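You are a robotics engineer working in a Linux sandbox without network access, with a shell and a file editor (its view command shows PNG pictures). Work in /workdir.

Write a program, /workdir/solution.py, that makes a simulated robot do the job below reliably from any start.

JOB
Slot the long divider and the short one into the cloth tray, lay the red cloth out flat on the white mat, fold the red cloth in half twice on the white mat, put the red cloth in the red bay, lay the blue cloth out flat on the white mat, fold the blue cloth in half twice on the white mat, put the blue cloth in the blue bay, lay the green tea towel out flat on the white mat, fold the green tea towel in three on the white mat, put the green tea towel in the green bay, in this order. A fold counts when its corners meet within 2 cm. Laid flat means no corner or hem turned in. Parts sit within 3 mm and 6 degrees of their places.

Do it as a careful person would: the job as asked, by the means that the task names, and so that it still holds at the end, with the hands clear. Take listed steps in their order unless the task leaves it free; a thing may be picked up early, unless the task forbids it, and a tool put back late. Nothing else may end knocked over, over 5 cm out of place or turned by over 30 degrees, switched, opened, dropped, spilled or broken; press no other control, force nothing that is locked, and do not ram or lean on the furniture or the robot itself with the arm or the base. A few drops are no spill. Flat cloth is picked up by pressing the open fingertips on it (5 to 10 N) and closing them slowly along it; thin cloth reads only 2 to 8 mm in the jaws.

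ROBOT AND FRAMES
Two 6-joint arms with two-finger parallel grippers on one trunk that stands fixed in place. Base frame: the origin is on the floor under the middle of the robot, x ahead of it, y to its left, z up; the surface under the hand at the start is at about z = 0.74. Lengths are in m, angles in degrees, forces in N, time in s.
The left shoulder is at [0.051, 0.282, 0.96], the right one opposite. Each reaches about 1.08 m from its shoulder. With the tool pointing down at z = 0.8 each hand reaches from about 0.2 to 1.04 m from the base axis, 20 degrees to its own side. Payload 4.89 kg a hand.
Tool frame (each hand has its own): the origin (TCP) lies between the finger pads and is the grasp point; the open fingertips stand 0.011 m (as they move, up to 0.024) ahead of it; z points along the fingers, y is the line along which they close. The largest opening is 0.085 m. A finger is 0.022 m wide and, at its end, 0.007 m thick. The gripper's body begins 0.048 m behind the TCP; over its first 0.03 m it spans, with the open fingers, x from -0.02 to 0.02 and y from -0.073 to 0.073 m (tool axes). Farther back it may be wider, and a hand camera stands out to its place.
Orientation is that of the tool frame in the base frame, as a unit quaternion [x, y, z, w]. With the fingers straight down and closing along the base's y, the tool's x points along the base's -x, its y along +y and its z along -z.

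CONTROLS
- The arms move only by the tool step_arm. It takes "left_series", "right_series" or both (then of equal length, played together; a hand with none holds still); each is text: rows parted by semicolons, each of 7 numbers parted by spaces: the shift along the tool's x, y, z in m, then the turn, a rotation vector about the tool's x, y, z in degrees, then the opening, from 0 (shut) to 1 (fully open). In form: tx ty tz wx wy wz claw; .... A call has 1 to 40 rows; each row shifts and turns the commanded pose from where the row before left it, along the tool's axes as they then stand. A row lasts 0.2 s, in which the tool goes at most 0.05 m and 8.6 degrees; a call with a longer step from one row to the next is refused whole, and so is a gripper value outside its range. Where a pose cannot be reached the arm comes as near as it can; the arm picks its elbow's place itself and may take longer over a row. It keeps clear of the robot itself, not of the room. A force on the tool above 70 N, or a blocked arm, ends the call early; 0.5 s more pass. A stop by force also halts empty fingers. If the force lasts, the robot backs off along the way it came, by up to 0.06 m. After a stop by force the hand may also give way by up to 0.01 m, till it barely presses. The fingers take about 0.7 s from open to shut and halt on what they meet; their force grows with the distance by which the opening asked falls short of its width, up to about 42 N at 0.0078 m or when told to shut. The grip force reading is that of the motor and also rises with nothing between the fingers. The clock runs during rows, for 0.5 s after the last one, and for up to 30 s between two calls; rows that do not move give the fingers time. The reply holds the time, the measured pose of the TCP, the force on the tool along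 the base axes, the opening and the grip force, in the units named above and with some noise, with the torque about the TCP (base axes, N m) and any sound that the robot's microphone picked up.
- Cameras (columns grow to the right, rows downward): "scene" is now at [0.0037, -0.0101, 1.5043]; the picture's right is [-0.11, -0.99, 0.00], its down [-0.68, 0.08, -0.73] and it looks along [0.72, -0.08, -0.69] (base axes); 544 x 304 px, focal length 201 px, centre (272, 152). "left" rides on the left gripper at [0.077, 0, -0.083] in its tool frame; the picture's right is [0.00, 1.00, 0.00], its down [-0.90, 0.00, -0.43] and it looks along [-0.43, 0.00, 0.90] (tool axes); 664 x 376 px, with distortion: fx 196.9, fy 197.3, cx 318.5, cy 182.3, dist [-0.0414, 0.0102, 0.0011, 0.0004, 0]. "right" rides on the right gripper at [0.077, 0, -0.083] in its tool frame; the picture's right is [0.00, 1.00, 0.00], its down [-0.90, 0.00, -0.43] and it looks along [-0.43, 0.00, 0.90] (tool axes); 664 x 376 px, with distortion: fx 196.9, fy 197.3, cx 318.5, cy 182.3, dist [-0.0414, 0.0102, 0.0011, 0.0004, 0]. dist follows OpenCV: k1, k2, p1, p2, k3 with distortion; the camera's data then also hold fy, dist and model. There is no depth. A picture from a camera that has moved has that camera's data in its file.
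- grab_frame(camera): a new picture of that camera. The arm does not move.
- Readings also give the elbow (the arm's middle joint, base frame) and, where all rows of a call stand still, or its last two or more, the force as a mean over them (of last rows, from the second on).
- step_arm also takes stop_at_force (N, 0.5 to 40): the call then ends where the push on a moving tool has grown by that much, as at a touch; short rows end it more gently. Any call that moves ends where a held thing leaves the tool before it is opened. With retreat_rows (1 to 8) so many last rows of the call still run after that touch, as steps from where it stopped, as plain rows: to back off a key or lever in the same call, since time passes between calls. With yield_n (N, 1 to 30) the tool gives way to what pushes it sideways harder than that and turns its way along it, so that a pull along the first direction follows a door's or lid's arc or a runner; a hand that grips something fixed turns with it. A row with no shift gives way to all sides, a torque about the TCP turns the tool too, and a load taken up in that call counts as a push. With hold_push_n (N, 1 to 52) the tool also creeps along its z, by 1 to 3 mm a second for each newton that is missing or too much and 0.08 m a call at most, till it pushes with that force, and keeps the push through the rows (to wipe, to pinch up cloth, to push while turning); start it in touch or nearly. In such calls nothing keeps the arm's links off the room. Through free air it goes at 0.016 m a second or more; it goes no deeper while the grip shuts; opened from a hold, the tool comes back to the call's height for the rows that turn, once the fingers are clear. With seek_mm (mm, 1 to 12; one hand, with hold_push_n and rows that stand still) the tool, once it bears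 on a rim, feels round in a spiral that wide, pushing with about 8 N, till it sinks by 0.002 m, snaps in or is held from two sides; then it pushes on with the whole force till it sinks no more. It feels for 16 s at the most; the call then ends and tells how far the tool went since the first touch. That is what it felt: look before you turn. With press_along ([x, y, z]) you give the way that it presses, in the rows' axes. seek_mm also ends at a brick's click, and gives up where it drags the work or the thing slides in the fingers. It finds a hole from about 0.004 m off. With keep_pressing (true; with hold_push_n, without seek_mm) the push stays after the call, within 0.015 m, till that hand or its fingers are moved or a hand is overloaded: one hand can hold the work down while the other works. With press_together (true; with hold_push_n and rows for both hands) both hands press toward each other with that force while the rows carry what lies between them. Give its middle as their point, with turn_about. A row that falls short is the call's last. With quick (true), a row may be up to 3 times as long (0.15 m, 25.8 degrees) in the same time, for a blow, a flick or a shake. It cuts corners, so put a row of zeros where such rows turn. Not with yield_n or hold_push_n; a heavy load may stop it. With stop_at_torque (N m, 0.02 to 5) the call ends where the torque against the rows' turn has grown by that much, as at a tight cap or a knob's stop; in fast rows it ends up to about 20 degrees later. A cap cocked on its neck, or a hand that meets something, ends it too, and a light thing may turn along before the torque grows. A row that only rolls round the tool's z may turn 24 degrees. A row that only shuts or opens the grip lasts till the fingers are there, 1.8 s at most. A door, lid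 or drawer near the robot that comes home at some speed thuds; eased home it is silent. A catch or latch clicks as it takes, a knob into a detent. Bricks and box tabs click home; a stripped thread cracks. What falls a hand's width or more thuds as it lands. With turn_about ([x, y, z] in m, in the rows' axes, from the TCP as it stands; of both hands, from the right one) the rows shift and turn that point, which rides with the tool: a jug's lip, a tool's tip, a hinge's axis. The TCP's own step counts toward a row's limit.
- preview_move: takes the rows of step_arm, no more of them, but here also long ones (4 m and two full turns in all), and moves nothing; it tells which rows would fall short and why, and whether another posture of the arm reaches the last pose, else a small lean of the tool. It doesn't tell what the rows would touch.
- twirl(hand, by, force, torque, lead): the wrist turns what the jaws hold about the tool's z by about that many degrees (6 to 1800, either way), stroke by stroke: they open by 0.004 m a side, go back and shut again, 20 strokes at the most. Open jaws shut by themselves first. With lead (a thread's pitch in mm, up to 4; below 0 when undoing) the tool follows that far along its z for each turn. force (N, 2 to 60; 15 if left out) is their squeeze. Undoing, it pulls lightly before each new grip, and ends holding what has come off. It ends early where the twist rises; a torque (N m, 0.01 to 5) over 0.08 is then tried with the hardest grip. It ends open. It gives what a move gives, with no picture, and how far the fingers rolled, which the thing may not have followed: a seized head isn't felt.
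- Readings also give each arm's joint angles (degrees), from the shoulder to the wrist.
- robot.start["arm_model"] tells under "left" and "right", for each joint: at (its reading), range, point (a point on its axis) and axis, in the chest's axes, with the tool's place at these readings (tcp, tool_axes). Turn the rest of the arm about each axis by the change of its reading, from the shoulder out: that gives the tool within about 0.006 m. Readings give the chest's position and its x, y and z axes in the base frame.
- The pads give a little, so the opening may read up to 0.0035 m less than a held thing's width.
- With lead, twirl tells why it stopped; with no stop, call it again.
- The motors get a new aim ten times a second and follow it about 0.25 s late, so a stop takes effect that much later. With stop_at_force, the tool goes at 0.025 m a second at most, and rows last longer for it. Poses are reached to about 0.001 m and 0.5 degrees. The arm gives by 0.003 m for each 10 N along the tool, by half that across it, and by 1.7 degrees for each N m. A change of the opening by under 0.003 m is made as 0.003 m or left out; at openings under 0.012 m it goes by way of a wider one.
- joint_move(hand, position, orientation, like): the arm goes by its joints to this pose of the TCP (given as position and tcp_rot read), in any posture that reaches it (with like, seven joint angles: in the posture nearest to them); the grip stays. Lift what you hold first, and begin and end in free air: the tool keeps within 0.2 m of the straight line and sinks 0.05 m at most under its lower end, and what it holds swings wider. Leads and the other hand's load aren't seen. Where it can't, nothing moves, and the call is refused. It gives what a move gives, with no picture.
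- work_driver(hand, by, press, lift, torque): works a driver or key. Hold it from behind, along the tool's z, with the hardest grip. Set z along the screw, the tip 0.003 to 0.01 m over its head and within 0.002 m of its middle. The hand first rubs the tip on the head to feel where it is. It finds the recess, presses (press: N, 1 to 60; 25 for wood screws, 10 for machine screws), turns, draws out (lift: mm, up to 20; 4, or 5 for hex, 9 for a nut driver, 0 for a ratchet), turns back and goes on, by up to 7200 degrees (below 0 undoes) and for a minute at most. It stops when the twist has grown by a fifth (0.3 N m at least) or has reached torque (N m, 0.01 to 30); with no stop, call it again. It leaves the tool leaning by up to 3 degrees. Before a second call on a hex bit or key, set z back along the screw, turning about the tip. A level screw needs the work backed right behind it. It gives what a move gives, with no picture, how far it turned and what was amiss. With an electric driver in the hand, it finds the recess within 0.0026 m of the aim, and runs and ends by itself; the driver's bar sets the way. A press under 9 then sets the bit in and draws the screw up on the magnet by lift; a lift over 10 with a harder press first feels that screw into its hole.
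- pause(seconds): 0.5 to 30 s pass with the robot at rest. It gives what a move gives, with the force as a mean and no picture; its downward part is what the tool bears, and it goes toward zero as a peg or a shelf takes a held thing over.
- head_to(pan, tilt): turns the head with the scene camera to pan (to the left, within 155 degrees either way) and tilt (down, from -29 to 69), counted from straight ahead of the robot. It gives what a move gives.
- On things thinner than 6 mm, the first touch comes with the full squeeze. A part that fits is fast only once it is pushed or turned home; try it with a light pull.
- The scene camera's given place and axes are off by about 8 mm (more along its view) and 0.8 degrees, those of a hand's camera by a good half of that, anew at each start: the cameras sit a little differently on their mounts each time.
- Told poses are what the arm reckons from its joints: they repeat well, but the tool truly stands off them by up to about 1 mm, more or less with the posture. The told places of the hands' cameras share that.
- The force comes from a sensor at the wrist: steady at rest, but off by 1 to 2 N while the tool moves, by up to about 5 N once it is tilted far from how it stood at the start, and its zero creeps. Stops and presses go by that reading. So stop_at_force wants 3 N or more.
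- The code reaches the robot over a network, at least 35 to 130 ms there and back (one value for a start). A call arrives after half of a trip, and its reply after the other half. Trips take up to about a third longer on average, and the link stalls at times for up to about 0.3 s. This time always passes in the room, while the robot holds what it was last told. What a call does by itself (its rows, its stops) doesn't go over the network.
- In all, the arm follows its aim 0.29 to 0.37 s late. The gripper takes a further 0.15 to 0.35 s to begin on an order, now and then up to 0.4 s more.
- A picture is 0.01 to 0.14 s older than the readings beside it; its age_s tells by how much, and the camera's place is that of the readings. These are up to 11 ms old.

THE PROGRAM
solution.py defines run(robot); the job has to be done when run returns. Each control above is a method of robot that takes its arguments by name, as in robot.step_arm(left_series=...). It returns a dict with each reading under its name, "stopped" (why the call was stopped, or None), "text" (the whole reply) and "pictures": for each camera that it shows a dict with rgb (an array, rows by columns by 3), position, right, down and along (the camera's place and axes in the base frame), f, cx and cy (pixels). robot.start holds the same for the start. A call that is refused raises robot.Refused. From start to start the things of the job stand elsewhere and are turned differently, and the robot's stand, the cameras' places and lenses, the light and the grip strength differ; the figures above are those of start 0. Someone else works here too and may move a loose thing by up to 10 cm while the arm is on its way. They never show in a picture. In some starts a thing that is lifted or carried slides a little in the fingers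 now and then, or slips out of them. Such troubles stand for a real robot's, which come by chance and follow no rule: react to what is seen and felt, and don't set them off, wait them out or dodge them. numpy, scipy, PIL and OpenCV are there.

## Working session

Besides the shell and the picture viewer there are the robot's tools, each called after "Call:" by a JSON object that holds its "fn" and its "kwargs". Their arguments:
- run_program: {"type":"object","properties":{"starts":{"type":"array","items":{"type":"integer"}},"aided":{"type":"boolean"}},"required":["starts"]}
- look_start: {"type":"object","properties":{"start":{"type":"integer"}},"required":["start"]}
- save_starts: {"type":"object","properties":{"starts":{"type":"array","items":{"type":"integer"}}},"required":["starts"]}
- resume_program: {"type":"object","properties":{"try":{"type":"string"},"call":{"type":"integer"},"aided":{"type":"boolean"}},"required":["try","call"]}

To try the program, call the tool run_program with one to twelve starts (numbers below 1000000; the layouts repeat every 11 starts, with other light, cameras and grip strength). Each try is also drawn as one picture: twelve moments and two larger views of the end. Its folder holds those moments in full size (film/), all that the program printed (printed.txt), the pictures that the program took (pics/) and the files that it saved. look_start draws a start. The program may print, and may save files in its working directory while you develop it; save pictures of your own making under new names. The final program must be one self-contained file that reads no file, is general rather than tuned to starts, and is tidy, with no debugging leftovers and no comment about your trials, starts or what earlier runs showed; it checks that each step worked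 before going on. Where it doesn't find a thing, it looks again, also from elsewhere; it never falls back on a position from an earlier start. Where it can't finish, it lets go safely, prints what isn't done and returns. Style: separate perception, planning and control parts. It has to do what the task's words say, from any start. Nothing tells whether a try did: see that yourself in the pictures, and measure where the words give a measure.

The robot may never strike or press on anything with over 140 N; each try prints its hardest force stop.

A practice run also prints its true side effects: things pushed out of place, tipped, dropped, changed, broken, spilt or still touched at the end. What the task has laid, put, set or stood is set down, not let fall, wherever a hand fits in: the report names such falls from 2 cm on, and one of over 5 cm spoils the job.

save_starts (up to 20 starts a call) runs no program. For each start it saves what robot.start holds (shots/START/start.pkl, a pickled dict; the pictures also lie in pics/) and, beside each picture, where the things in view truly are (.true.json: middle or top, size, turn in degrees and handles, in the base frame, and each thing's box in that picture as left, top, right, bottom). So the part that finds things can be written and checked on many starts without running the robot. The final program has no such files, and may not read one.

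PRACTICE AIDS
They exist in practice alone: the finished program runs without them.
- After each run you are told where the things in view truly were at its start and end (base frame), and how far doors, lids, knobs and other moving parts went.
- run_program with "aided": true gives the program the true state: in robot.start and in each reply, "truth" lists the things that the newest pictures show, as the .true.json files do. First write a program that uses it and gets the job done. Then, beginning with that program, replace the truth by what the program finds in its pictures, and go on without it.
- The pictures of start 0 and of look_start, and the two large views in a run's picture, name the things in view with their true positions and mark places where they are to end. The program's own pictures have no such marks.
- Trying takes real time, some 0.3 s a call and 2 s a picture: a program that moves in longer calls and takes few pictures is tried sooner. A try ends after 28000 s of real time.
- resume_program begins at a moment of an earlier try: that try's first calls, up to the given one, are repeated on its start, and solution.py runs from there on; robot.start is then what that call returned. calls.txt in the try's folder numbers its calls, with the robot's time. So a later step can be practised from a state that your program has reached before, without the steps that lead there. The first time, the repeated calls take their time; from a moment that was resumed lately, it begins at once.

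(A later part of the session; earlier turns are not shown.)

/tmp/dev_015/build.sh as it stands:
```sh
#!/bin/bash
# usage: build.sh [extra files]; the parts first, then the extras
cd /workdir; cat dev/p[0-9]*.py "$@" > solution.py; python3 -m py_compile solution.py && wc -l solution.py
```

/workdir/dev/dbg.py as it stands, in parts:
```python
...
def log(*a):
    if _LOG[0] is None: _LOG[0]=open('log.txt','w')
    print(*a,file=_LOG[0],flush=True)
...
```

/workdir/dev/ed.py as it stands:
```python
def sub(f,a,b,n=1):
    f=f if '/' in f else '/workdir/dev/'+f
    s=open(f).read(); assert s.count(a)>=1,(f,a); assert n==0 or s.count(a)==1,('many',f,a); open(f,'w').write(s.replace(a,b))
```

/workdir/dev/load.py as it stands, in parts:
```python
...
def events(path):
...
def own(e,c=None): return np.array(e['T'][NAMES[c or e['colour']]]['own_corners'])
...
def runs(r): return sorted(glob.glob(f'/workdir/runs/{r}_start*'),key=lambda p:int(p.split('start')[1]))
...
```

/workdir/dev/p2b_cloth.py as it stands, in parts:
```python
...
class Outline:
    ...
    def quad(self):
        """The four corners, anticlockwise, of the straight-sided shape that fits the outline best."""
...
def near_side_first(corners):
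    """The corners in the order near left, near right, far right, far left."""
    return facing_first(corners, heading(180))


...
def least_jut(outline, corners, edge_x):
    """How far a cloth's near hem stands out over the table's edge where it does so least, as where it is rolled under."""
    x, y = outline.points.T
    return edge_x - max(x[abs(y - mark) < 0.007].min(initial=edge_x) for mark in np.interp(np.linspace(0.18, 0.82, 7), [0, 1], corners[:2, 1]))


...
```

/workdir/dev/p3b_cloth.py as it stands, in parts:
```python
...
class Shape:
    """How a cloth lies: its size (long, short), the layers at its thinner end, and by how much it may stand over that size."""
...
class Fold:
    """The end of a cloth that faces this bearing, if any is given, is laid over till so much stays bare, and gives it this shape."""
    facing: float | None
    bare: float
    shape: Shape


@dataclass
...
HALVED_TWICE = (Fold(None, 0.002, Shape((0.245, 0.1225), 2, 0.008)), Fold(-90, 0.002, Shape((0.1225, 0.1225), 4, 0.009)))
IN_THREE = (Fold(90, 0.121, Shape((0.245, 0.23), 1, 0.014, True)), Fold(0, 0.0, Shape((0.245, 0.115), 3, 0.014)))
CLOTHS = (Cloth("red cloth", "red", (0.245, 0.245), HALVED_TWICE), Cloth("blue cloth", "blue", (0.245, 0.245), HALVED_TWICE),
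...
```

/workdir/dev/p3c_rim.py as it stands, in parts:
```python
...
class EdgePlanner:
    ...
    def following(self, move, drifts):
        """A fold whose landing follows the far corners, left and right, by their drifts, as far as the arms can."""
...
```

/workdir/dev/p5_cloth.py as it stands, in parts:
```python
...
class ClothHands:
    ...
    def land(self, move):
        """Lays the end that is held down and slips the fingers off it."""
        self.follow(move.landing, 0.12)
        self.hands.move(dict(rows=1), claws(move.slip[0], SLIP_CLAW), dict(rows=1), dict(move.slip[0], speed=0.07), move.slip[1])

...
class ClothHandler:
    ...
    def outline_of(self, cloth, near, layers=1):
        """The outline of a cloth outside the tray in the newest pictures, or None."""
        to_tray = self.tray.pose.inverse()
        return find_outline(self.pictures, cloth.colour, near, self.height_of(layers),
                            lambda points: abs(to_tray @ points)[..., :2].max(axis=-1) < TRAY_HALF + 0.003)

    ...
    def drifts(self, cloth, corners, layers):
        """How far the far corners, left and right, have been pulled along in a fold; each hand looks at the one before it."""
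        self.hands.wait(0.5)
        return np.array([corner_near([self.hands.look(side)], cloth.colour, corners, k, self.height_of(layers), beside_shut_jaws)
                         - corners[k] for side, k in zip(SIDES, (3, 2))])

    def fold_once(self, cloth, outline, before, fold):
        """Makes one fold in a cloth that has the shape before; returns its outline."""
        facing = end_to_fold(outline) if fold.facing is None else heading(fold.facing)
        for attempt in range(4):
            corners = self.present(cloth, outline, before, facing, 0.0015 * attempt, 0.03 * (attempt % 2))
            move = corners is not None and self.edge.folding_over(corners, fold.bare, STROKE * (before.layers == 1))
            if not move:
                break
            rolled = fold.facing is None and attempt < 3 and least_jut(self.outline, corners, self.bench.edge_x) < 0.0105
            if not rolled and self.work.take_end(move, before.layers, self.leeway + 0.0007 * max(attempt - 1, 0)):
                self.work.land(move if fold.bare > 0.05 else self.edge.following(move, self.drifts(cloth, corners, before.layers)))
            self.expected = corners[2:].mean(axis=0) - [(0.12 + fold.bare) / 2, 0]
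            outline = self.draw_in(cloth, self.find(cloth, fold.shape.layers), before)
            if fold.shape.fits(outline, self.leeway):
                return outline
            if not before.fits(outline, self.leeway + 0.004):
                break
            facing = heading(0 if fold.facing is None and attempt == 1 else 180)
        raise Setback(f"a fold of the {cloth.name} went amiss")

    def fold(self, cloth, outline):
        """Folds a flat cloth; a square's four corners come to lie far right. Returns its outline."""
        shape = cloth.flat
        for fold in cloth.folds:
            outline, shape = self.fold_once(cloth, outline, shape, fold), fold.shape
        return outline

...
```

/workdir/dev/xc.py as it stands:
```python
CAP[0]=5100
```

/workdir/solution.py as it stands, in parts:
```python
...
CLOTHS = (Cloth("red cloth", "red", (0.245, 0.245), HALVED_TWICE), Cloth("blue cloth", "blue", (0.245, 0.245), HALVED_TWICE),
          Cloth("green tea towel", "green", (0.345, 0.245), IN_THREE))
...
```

```bash
cd /workdir; cat > /tmp/t80.py <<'E'
exec(open('/workdir/dev/load.py').read())
import re
rows=[]
for r in sys.argv[1:]:
  for path in runs(r):
    L=open(path+'/log.txt').read()
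    if 'RES bay green' not in L: continue
    E=[e for e in events(path) if e.get('colour')=='green' and e['ev'] in('scoop','view','bay')]
    S=[i for i,e in enumerate(E) if e['ev']=='scoop' and e['ok']]
    def near(i): 
        c=own([x for x in E[:i] if x['ev']=='view'][-1]); return set(np.argsort(c[:,0])[:2])
    f1=near([i for i in S if E[i]['stage']=='fold1'][-1]); st=near(S[-1])
    R=[np.array([[int(v) for v in m] for m in re.findall(r'\[(-?\d+) (-?\d+) z(-?\d+)\]',l)]) for l in re.findall(r'RES (?:L3|bay) green.*',L)[-3:]]
    order=[next(k for k in range(4) if (k in f1)==a and (k in st)==b) for a,b in((1,1),(0,1),(1,0),(0,0))]
    rows.append([x[order] for x in R]); print(path[-12:],' | '.join(f"{rows[-1][0][k].tolist()}→{rows[-1][2][k].tolist()}".ljust(26) for k in range(4)))
print('inner-held outer-held inner-hang outer-hang'); print(np.mean(rows,0).round(0).transpose(1,0,2).reshape(4,-1))
E
python3 /tmp/t80.py 041 052
```

```text
Traceback (most recent call last):
  File "/tmp/t80.py", line 12, in <module>
    f1=near([i for i in S if E[i]['stage']=='fold1'][-1]); st=near(S[-1])
                             ~~~~^^^^^^^^^
KeyError: 'stage'
```

```bash
cd /workdir; sed -i "s/f1=near(\[i for i in S if E\[i\]\['stage'\]=='fold1'\]\[-1\])/f1=near(S[-3])/" /tmp/t80.py; python3 /tmp/t80.py 041 052
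```

```text
s/041_start0 [12, 20, 2]→[16, 31, 4]    | [-2, 4, 7]→[5, 10, 9]      | [6, 2, 13]→[13, 7, 12]     | [3, 16, 9]→[23, 7, 6]     
s/041_start2 [19, 12, 3]→[19, 20, 5]    | [9, 1, 12]→[10, 11, 7]     | [8, 10, 5]→[11, 16, 6]     | [22, 6, 8]→[30, 2, 11]    
s/041_start3 [6, 4, 11]→[11, 4, 14]     | [5, 6, 17]→[3, 16, 16]     | [24, 25, 16]→[27, 31, 18]  | [0, 12, 10]→[14, 4, 6]    
s/041_start5 [15, 15, 2]→[18, 16, 5]    | [10, 3, 12]→[9, 7, 11]     | [10, -2, 12]→[8, 8, 10]    | [7, 4, 7]→[25, 5, 10]     
s/041_start7 [5, 3, 13]→[8, 7, 13]      | [5, 2, 16]→[1, 11, 17]     | [4, 27, 11]→[10, 5, 14]    | [7, 7, 13]→[19, 2, 9]     
s/041_start8 [16, 6, 16]→[6, 4, 17]     | [14, 20, 15]→[11, 21, 12]  | [23, 14, 8]→[26, 24, 12]   | [2, 2, 11]→[5, 4, 14]     
/041_start10 [16, 24, 2]→[19, 23, 4]    | [18, 6, 12]→[13, 5, 16]    | [10, 5, 18]→[13, 9, 18]    | [13, 4, 9]→[15, 8, 8]     
052_start132 [7, 1, 13]→[9, 4, 15]      | [1, 8, 7]→[8, 13, 9]       | [18, 5, 16]→[21, 18, 26]   | [13, 4, 23]→[16, 9, 26]   
052_start134 [6, 1, 10]→[5, 3, 10]      | [5, 4, 12]→[7, 9, 9]       | [18, 3, 16]→[10, 9, 12]    | [2, 1, 9]→[8, 2, 9]       
052_start135 [15, 7, 3]→[14, 8, 5]      | [6, 9, 20]→[7, 13, 22]     | [17, -2, 3]→[24, 2, 5]     | [16, 13, 6]→[27, 8, 8]    
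052_start136 [7, 1, 10]→[14, 5, 8]      | [3, 6, 12]→[8, 17, 21]     | [9, 5, 11]→[27, 19, 11]    | [0, 3, 7]→[21, 0, 13]     
052_start137 [6, 10, 4]→[6, 6, 11]      | [11, 2, 11]→[9, 6, 17]     | [26, -1, 15]→[30, 7, 17]   | [8, 11, 10]→[22, 6, 8]    
052_start139 [7, -2, 4]→[6, 0, 8]       | [4, 3, 13]→[4, 6, 17]      | [4, 7, 10]→[13, 11, 15]    | [0, 2, 10]→[1, 5, 11]     
052_start140 [5, 4, 11]→[10, 7, 15]     | [4, 4, 12]→[1, 11, 13]     | [15, 8, 19]→[11, 11, 14]   | [6, 2, 10]→[24, 2, 3]     
052_start142 [10, -1, 7]→[12, 3, 8]     | [7, 11, 18]→[7, 16, 16]    | [16, 8, 16]→[11, 10, 10]   | [7, 4, 14]→[14, 4, 15]    
inner-held outer-held inner-hang outer-hang
[[10.  7.  7. 10.  8. -6. 12.  9.  9.]
 [ 7.  6. 13.  6.  4. -3.  7. 11. 14.]
 [14.  8. 13. 12. 11. 12. 17. 12. 13.]
 [ 7.  6. 10.  8.  9. 10. 18.  5. 10.]]
```

```bash
cd /workdir; python3 - <<'E'
exec(open('/workdir/dev/ed.py').read())
sub('p3b_cloth.py','''    bare: float
    shape: Shape
''','''    bare: float
    shape: Shape
    spare: float = 0.0          # the left corner goes so much farther, as it slips back when the cloth is carried hanging
''')
sub('p3b_cloth.py','Fold(0, 0.0, Shape((0.245, 0.115), 3, 0.014)))','Fold(0, 0.001, Shape((0.245, 0.115), 3, 0.016), 0.006))')
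sub('p5_cloth.py','''                self.work.land(move if fold.bare > 0.05 else self.edge.following(move, self.drifts(cloth, corners, before.layers)))
''','''                if fold.bare < 0.05:
                    move = self.edge.following(move, self.drifts(cloth, corners, before.layers) + [[fold.spare, 0], [0, 0]])
                self.work.land(move)
''')
E
sed -n '/def fold_once/,/went amiss/p' dev/p5_cloth.py; cat > /tmp/t81.py <<'E'
exec(open('/workdir/dev/load.py').read())
out=[]
for path in runs('052')+runs('048'):
    E=events(path)
    for i,e in enumerate(E):
        if e['ev']=='scoop' and e['layers']==1 and e.get('stage','')=='fold1' and e['colour']!='green':
            v=[x for x in E[:i] if x['ev']=='view'][-1]; o=outline_of(v['points']); c=near_side_first(o.quad())
            out.append((round(least_jut(o,c,0.572)*1000,1),path[-3:],e['colour'][0],e['held']))
print(sorted(out))
E
python3 /tmp/t81.py; cat dev/p4_ctl.py dev/p4b_mover.py
```

```text
    def fold_once(self, cloth, outline, before, fold):
        """Makes one fold in a cloth that has the shape before; returns its outline."""
        facing = end_to_fold(outline) if fold.facing is None else heading(fold.facing)
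        for attempt in range(4):
            corners = self.present(cloth, outline, before, facing, 0.0015 * attempt, 0.03 * (attempt % 2))
            move = corners is not None and self.edge.folding_over(corners, fold.bare, STROKE * (before.layers == 1))
            if not move:
                break
            rolled = fold.facing is None and attempt < 3 and least_jut(self.outline, corners, self.bench.edge_x) < 0.0105
            if not rolled and self.work.take_end(move, before.layers, self.leeway + 0.0007 * max(attempt - 1, 0)):
                if fold.bare < 0.05:
                    move = self.edge.following(move, self.drifts(cloth, corners, before.layers) + [[fold.spare, 0], [0, 0]])
                self.work.land(move)
            self.expected = corners[2:].mean(axis=0) - [(0.12 + fold.bare) / 2, 0]
            outline = self.draw_in(cloth, self.find(cloth, fold.shape.layers), before)
            if fold.shape.fits(outline, self.leeway):
                return outline
            if not before.fits(outline, self.leeway + 0.004):
                break
            facing = heading(0 if fold.facing is None and attempt == 1 else 180)
        raise Setback(f"a fold of the {cloth.name} went amiss")
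[(np.float64(0.0), 't33', 'r', [0.0, 0.0]), (np.float64(0.9), 't33', 'r', [0.0, 0.0]), (np.float64(5.4), 't27', 'r', [2.1, 2.1]), (np.float64(7.0), '139', 'r', [1.6, 2.4]), (np.float64(7.6), 't33', 'r', [1.1, 1.4]), (np.float64(8.1), 't33', 'r', [4.3, 1.4]), (np.float64(8.3), '140', 'b', [2.0, 1.5]), (np.float64(8.9), '137', 'r', [2.3, 2.1]), (np.float64(10.2), 't32', 'b', [1.6, 1.6]), (np.float64(10.9), '132', 'b', [0.8, 10.4]), (np.float64(11.0), 't36', 'b', [1.9, 1.7]), (np.float64(11.9), '132', 'b', [1.6, 2.0]), (np.float64(12.1), '141', 'b', [1.5, 1.5]), (np.float64(12.3), 't22', 'b', [1.9, 1.9]), (np.float64(13.0), '142', 'b', [1.6, 2.1]), (np.float64(13.2), 't25', 'r', [1.6, 2.0]), (np.float64(13.2), 't32', 'r', [1.6, 1.6]), (np.float64(13.8), '135', 'r', [2.0, 2.0]), (np.float64(13.8), 't40', 'r', [1.7, 1.7]), (np.float64(14.0), '145', 'r', [1.7, 1.7]), (np.float64(14.0), 't30', 'b', [1.7, 1.7]), (np.float64(14.2), '152', 'b', [1.5, 2.0]), (np.float64(14.2), 't31', 'b', [3.6, 1.6]), (np.float64(14.4), '140', 'r', [1.5, 1.5]), (np.float64(14.4), '142', 'r', [1.6, 2.1]), (np.float64(14.5), '136', 'r', [1.5, 1.5]), (np.float64(14.7), 't30', 'r', [1.7, 1.7]), (np.float64(14.8), '139', 'b', [1.6, 2.0]), (np.float64(14.9), '145', 'b', [1.7, 1.7]), (np.float64(15.0), 't26', 'r', [1.5, 1.5]), (np.float64(15.2), 't36', 'r', [1.9, 1.9]), (np.float64(15.2), 't40', 'b', [1.7, 2.0]), (np.float64(15.3), '141', 'b', [2.1, 1.5]), (np.float64(15.3), 't22', 'r', [1.6, 1.6]), (np.float64(15.4), '132', 'r', [2.0, 2.0]), (np.float64(15.5), '137', 'b', [2.1, 1.6]), (np.float64(15.6), '134', 'b', [1.5, 1.5]), (np.float64(15.6), '134', 'r', [1.5, 1.5]), (np.float64(15.7), 't31', 'r', [1.6, 1.6]), (np.float64(15.9), '152', 'r', [2.0, 5.9]), (np.float64(16.7), '135', 'b', [2.0, 2.0]), (np.float64(16.7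), 't26', 'b', [8.7, 1.5]), (np.float64(16.8), '141', 'r', [1.5, 1.5]), (np.float64(17.5), '136', 'b', [1.5, 1.5]), (np.float64(17.9), 't26', 'b', [1.9, 1.5]), (np.float64(18.1), 't35', 'r', [1.6, 1.6]), (np.float64(18.2), '145', 'b', [1.7, 2.0]), (np.float64(18.2), '152', 'r', [2.0, 2.0]), (np.float64(18.2), 't24', 'r', [2.0, 2.0]), (np.float64(18.8), 't35', 'b', [2.1, 1.6]), (np.float64(20.1), '141', 'r', [5.1, 6.1])]

# ======================================================================================
# Control
# ======================================================================================

ROW_SHIFT, ROW_TURN, ROW_TIME, MAX_ROWS = 0.048, 8.4, 0.2, 40
ARM_STIFFNESS = 3300.0      # N for each m that the tool is pressed down


def claws(sides, claw):
    """The leg of a move that brings the fingers of these hands to an opening."""
    return {side + "_claw": claw for side in sides}


class Hands:
    """The two arms: turns poses into rows, plays them and keeps the newest readings."""

    def __init__(self, robot):
        self.robot = robot
        self.state = dict(robot.start)
        self.claw = {s: min(1.0, self.opening(s) / MAX_OPENING) for s in SIDES}
        self.mount = {s: None for s in SIDES}

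    def pose(self, side):
        return Pose(np.array(self.state[side + "_position"], float),
                    Rotation.from_quat(self.state[side + "_tcp_rot"]).as_matrix())

    def poses(self):
        return {side: self.pose(side) for side in SIDES}

    def opening(self, side):
        return float(self.state[side + "_opening"])

    def force(self, side):
        return np.array(self.state[side + "_force"], float)

    def torque(self, side):
        return np.array(self.state[side + "_ft_torque"], float)

    def call(self, control, **arguments):
        try:
            reply = getattr(self.robot, control)(**arguments)
        except self.robot.Refused as refusal:
            raise Setback(f"the robot refused a move: {refusal}") from None
        self.state.update(reply)
        return reply

    def look(self, camera):
        return Picture(self.call("grab_frame", camera=camera)["pictures"][camera], self.mount.get(camera))

    def wait(self, seconds):
        self.call("pause", seconds=seconds)

    def play(self, tracks, **options):
        """Plays, for each hand, a list of (pose, claw) with one entry a row; returns why it stopped, or None."""
        rows = {}
        for side, track in tracks.items():
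            here, rows[side] = self.pose(side), []
            for pose, claw in track:
                step = here.inverse() @ pose
                spin = Rotation.from_matrix(step.R).as_rotvec(degrees=True)
                rows[side].append(" ".join(f"{v:.5f}" for v in (*step.p, *spin, np.clip(claw, 0, 1))))
                here = pose
        count = len(next(iter(rows.values())))
        for first in range(0, count, MAX_ROWS):
            series = {side + "_series": "; ".join(r[first:first + MAX_ROWS]) for side, r in rows.items()}
            reply = self.call("step_arm", **series, **options)
            for side, track in tracks.items():
                self.claw[side] = track[min(first + MAX_ROWS, count) - 1][1]
            if reply["stopped"]:
                return reply["stopped"]
        return None

    def move(self, *legs, **options):
        """Moves through legs; each is a dict of a pose and a claw ("left", "left_claw", ...), "speed" or "rows"."""
        sides = [s for s in SIDES if any(s in leg or s + "_claw" in leg for leg in legs)]
        here = {s: (self.pose(s), self.claw[s]) for s in sides}
        tracks = {s: [] for s in sides}
        stride = 2.9 if options.get("quick") else 1.0
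        for leg in legs:
            goal = {s: (leg.get(s, here[s][0]), leg.get(s + "_claw", here[s][1])) for s in sides}
            shift = min(ROW_SHIFT * stride, leg.get("speed", 1.0) * ROW_TIME)
            count = max(leg.get("rows", 1), *(int(np.ceil(max(
                length(goal[s][0].p - here[s][0].p) / shift,
                here[s][0].angle_to(goal[s][0]) / (ROW_TURN * stride)))) for s in sides))
            for s in sides:
                (a, claw_a), (b, claw_b) = here[s], goal[s]
                tracks[s] += [(a.towards(b, k / count), claw_a + (claw_b - claw_a) * k / count)
                              for k in range(1, count + 1)]
            here = goal
        return self.play(tracks, **options)

    def nudge(self, steps, **options):
        """Plays, for each hand, rows of (shift in the base frame, claw), counted from the commanded pose."""
        tracks = {}
        for side, rows in steps.items():
            shifts = np.cumsum([shift for shift, _ in rows], axis=0)
            tracks[side] = [(self.pose(side).shifted(shift), claw) for shift, (_, claw) in zip(shifts, rows)]
        return self.play(tracks, **options)


class Mover:
    """Planned motion of the hands through free air."""

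    def __init__(self, hands, reach):
        self.hands, self.reach = hands, reach

    def legs(self, goal, start=None, **extra):
        points = self.reach.route(start or self.hands.poses(), goal)
        if points is None:
            raise Setback("there is no free way for the hands")
        return [dict(point, **extra) for point in points]

    def go(self, goal, settle=False, **extra):
        stopped = self.hands.move(*self.legs(goal, **extra), *[dict(rows=2)] * settle)
        if stopped:
            raise Setback(f"a move was cut short: {stopped}")

    def rest(self, *sides):
        self.go({side: self.reach.rest_pose(side) for side in sides})

    def look_at(self, side, target, bearings, **how):
        """A list with a picture of the target from this hand, or an empty one if it has no place to look from."""
        pose = self.reach.viewpoint(side, target, bearings, self.hands.pose(other_side(side)), **how)
        if pose is None:
            return []
        self.go({side: pose}, settle=True, **{side + "_claw": 1.0})
        return [self.hands.look(side)]

    def touch(self, spots, claw, slack=0.0):
        """Brings the fingertips down on their spots, whose height may be off by slack; returns how hard each hand then presses."""
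        hands, still = self.hands, np.zeros(3)
        above = {s: self.reach.lean(s, pose.backed(0.05).raised(0.04), 0.004) or pose.backed(0.05) for s, pose in spots.items()}
        if len(spots) == 1:
            self.rest(other_side(*spots))
        hands.move(*self.legs(above, **claws(spots, claw)), {s: p.backed(0.05) for s, p in spots.items()},
                   dict({s: p.raised(0.012 + slack) for s, p in spots.items()}, speed=0.12), dict(rows=4))
        zero = {s: hands.force(s)[2] for s in spots}
        sink = {s: spots[s].p - hands.pose(s).p + (slack + 0.0001) * UP for s in spots}
        for _ in range(5 + int(2000 * slack)):
            hands.nudge({s: [(0.7 * sink[s], claw), (0.3 * sink[s], claw)] + [(still, claw)] * 3 for s in spots})
            push = {s: hands.force(s)[2] - zero[s] for s in spots}
            sink = {s: -0.001 * UP * (push[s] < 1.0) for s in spots}
            if min(push.values()) >= 1.0:
                break
        return push


def mat_views(hands, mover, bench):
    """Pictures of the mat from several sides and heights, for each hand."""
    reach, views = mover.reach, {side: [] for side in SIDES}
    mover.rest("left")
    for side in SIDES[::-1]:
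        base = reach.arms[side].base[:2]
        out = unit(bench.mat - base)
        radius = min(length(bench.mat - base) - 0.02, 0.82)
        for yaw, height, tilt, back, aside in ((-115, 0.30, 0, 0, 0), (-45, 0.13, 0, 0, -0.12), (-20, 0.15, 0, 0, 0.12),
                                               (20, 0.26, 28, 0.1, 0), (115, 0.2, 0, 0, 0)):
            place = at_height(base + (radius - back) * out + [0, aside], bench.mat_z + height)
            pose = reach.lean(side, Pose(place, tilted(reach.outward(side, place) + yaw, tilt * out)))
            if pose:
                mover.go({side: pose}, settle=True, **{side + "_claw": 1.0})
                views[side].append(hands.look(side))
        mover.rest(side)
    return views


def survey(hands, mover):
    """Finds the mat from high above, then calibrates the hands' cameras on it; returns the Bench."""
    for aside in (None, 0.0, -0.12, 0.12):
        if aside is not None:
            mover.go({side: Pose(np.array([0.55, aside + y, 1.1]), tool_down(0)) for side, y in zip(SIDES, (0.15, -0.2))})
        bench = find_mat([hands.look(side) for side in SIDES])
        if bench is None:
            continue
        mover.reach.wall_y = bench.mat[1] - WALL_FROM_MAT
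        mounts, bench, misfit = calibrate(mat_views(hands, mover, bench), bench)
        if misfit < 0.001:
            hands.mount = mounts
            mover.reach.wall_y = bench.mat[1] - WALL_FROM_MAT
            return bench
    raise Setback("the white mat was not found")
```

```bash
cd /workdir; echo 'CAP[0]=6600' > dev/xc.py; dev/build.sh dev/dbg.py dev/devlib.py dev/xc.py; python3 -c "
import importlib.util as u; s=u.spec_from_file_location('s','solution.py'); m=u.module_from_spec(s); import sys; sys.modules['s']=m; s.loader.exec_module(m); print('ok', m.CLOTHS[2].folds)"; python3 -m pyflakes solution.py 2>&1 | head; python3 /tmp/t13.py 2>&1 | tail -12 | cut -c1-200
```

```text
3082 solution.py
ok (Fold(facing=90, bare=0.121, shape=Shape(size=(0.245, 0.23), layers=1, over=0.014, lopsided=True), spare=0.0), Fold(facing=0, bare=0.001, shape=Shape(size=(0.245, 0.115), layers=3, over=0.016, lopsided=False), spare=0.006))
python3.13: No module named pyflakes
  over towel ['l:10/-45→90/-45 r:30/-45→125/-45', 'l:10/-44→94/-45 r:29/-44→124/-46', 'l:10/-46→86/-45 r:26/-46→126/-44']
  f2 ['l:10/-45→115/-45 r:35/0→125/-0', 'l:10/-25→107/-32 r:29/-11→124/-18', 'l:11/-35→93/-30 r:28/41→121/48']
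   ['r:20/-15→60/-15', 'r:20/-15→60/-15']
   NO SLIDE -90 Shape(size=(0.345, 0.245), layers=1, over=0.02, lopsided=False)
   NO SLIDE -90 Shape(size=(0.345, 0.245), layers=1, over=0.02, lopsided=False)
   NO SLIDE -90 Shape(size=(0.345, 0.245), layers=1, over=0.02, lopsided=False)
   NO SLIDE -90 Shape(size=(0.345, 0.245), layers=1, over=0.02, lopsided=False)
  towel turn [True, True, True, True, False, False, False, False] back [False, True, False, True]
  over short ['NONE', 'NONE', 'NONE'] beyond [True, True, True]
  t1 [ 0.726 -0.338] ['l:10/-45→115/-45 r:30/-30→125/-30', 'l:10/-42→117/-46 r:34/-28→124/-32', 'l:11/-48→108/-44 r:26/-33→126/-28']
  t2 [ 0.669 -0.338] ['l:10/-45→115/-45 r:30/-30→125/-30', 'l:10/-42→117/-46 r:34/-28→124/-32', 'l:11/-48→108/-44 r:26/-33→126/-28']
  bay [ 0.664 -0.338] r:30/-15→107/-29 5.1 s
```

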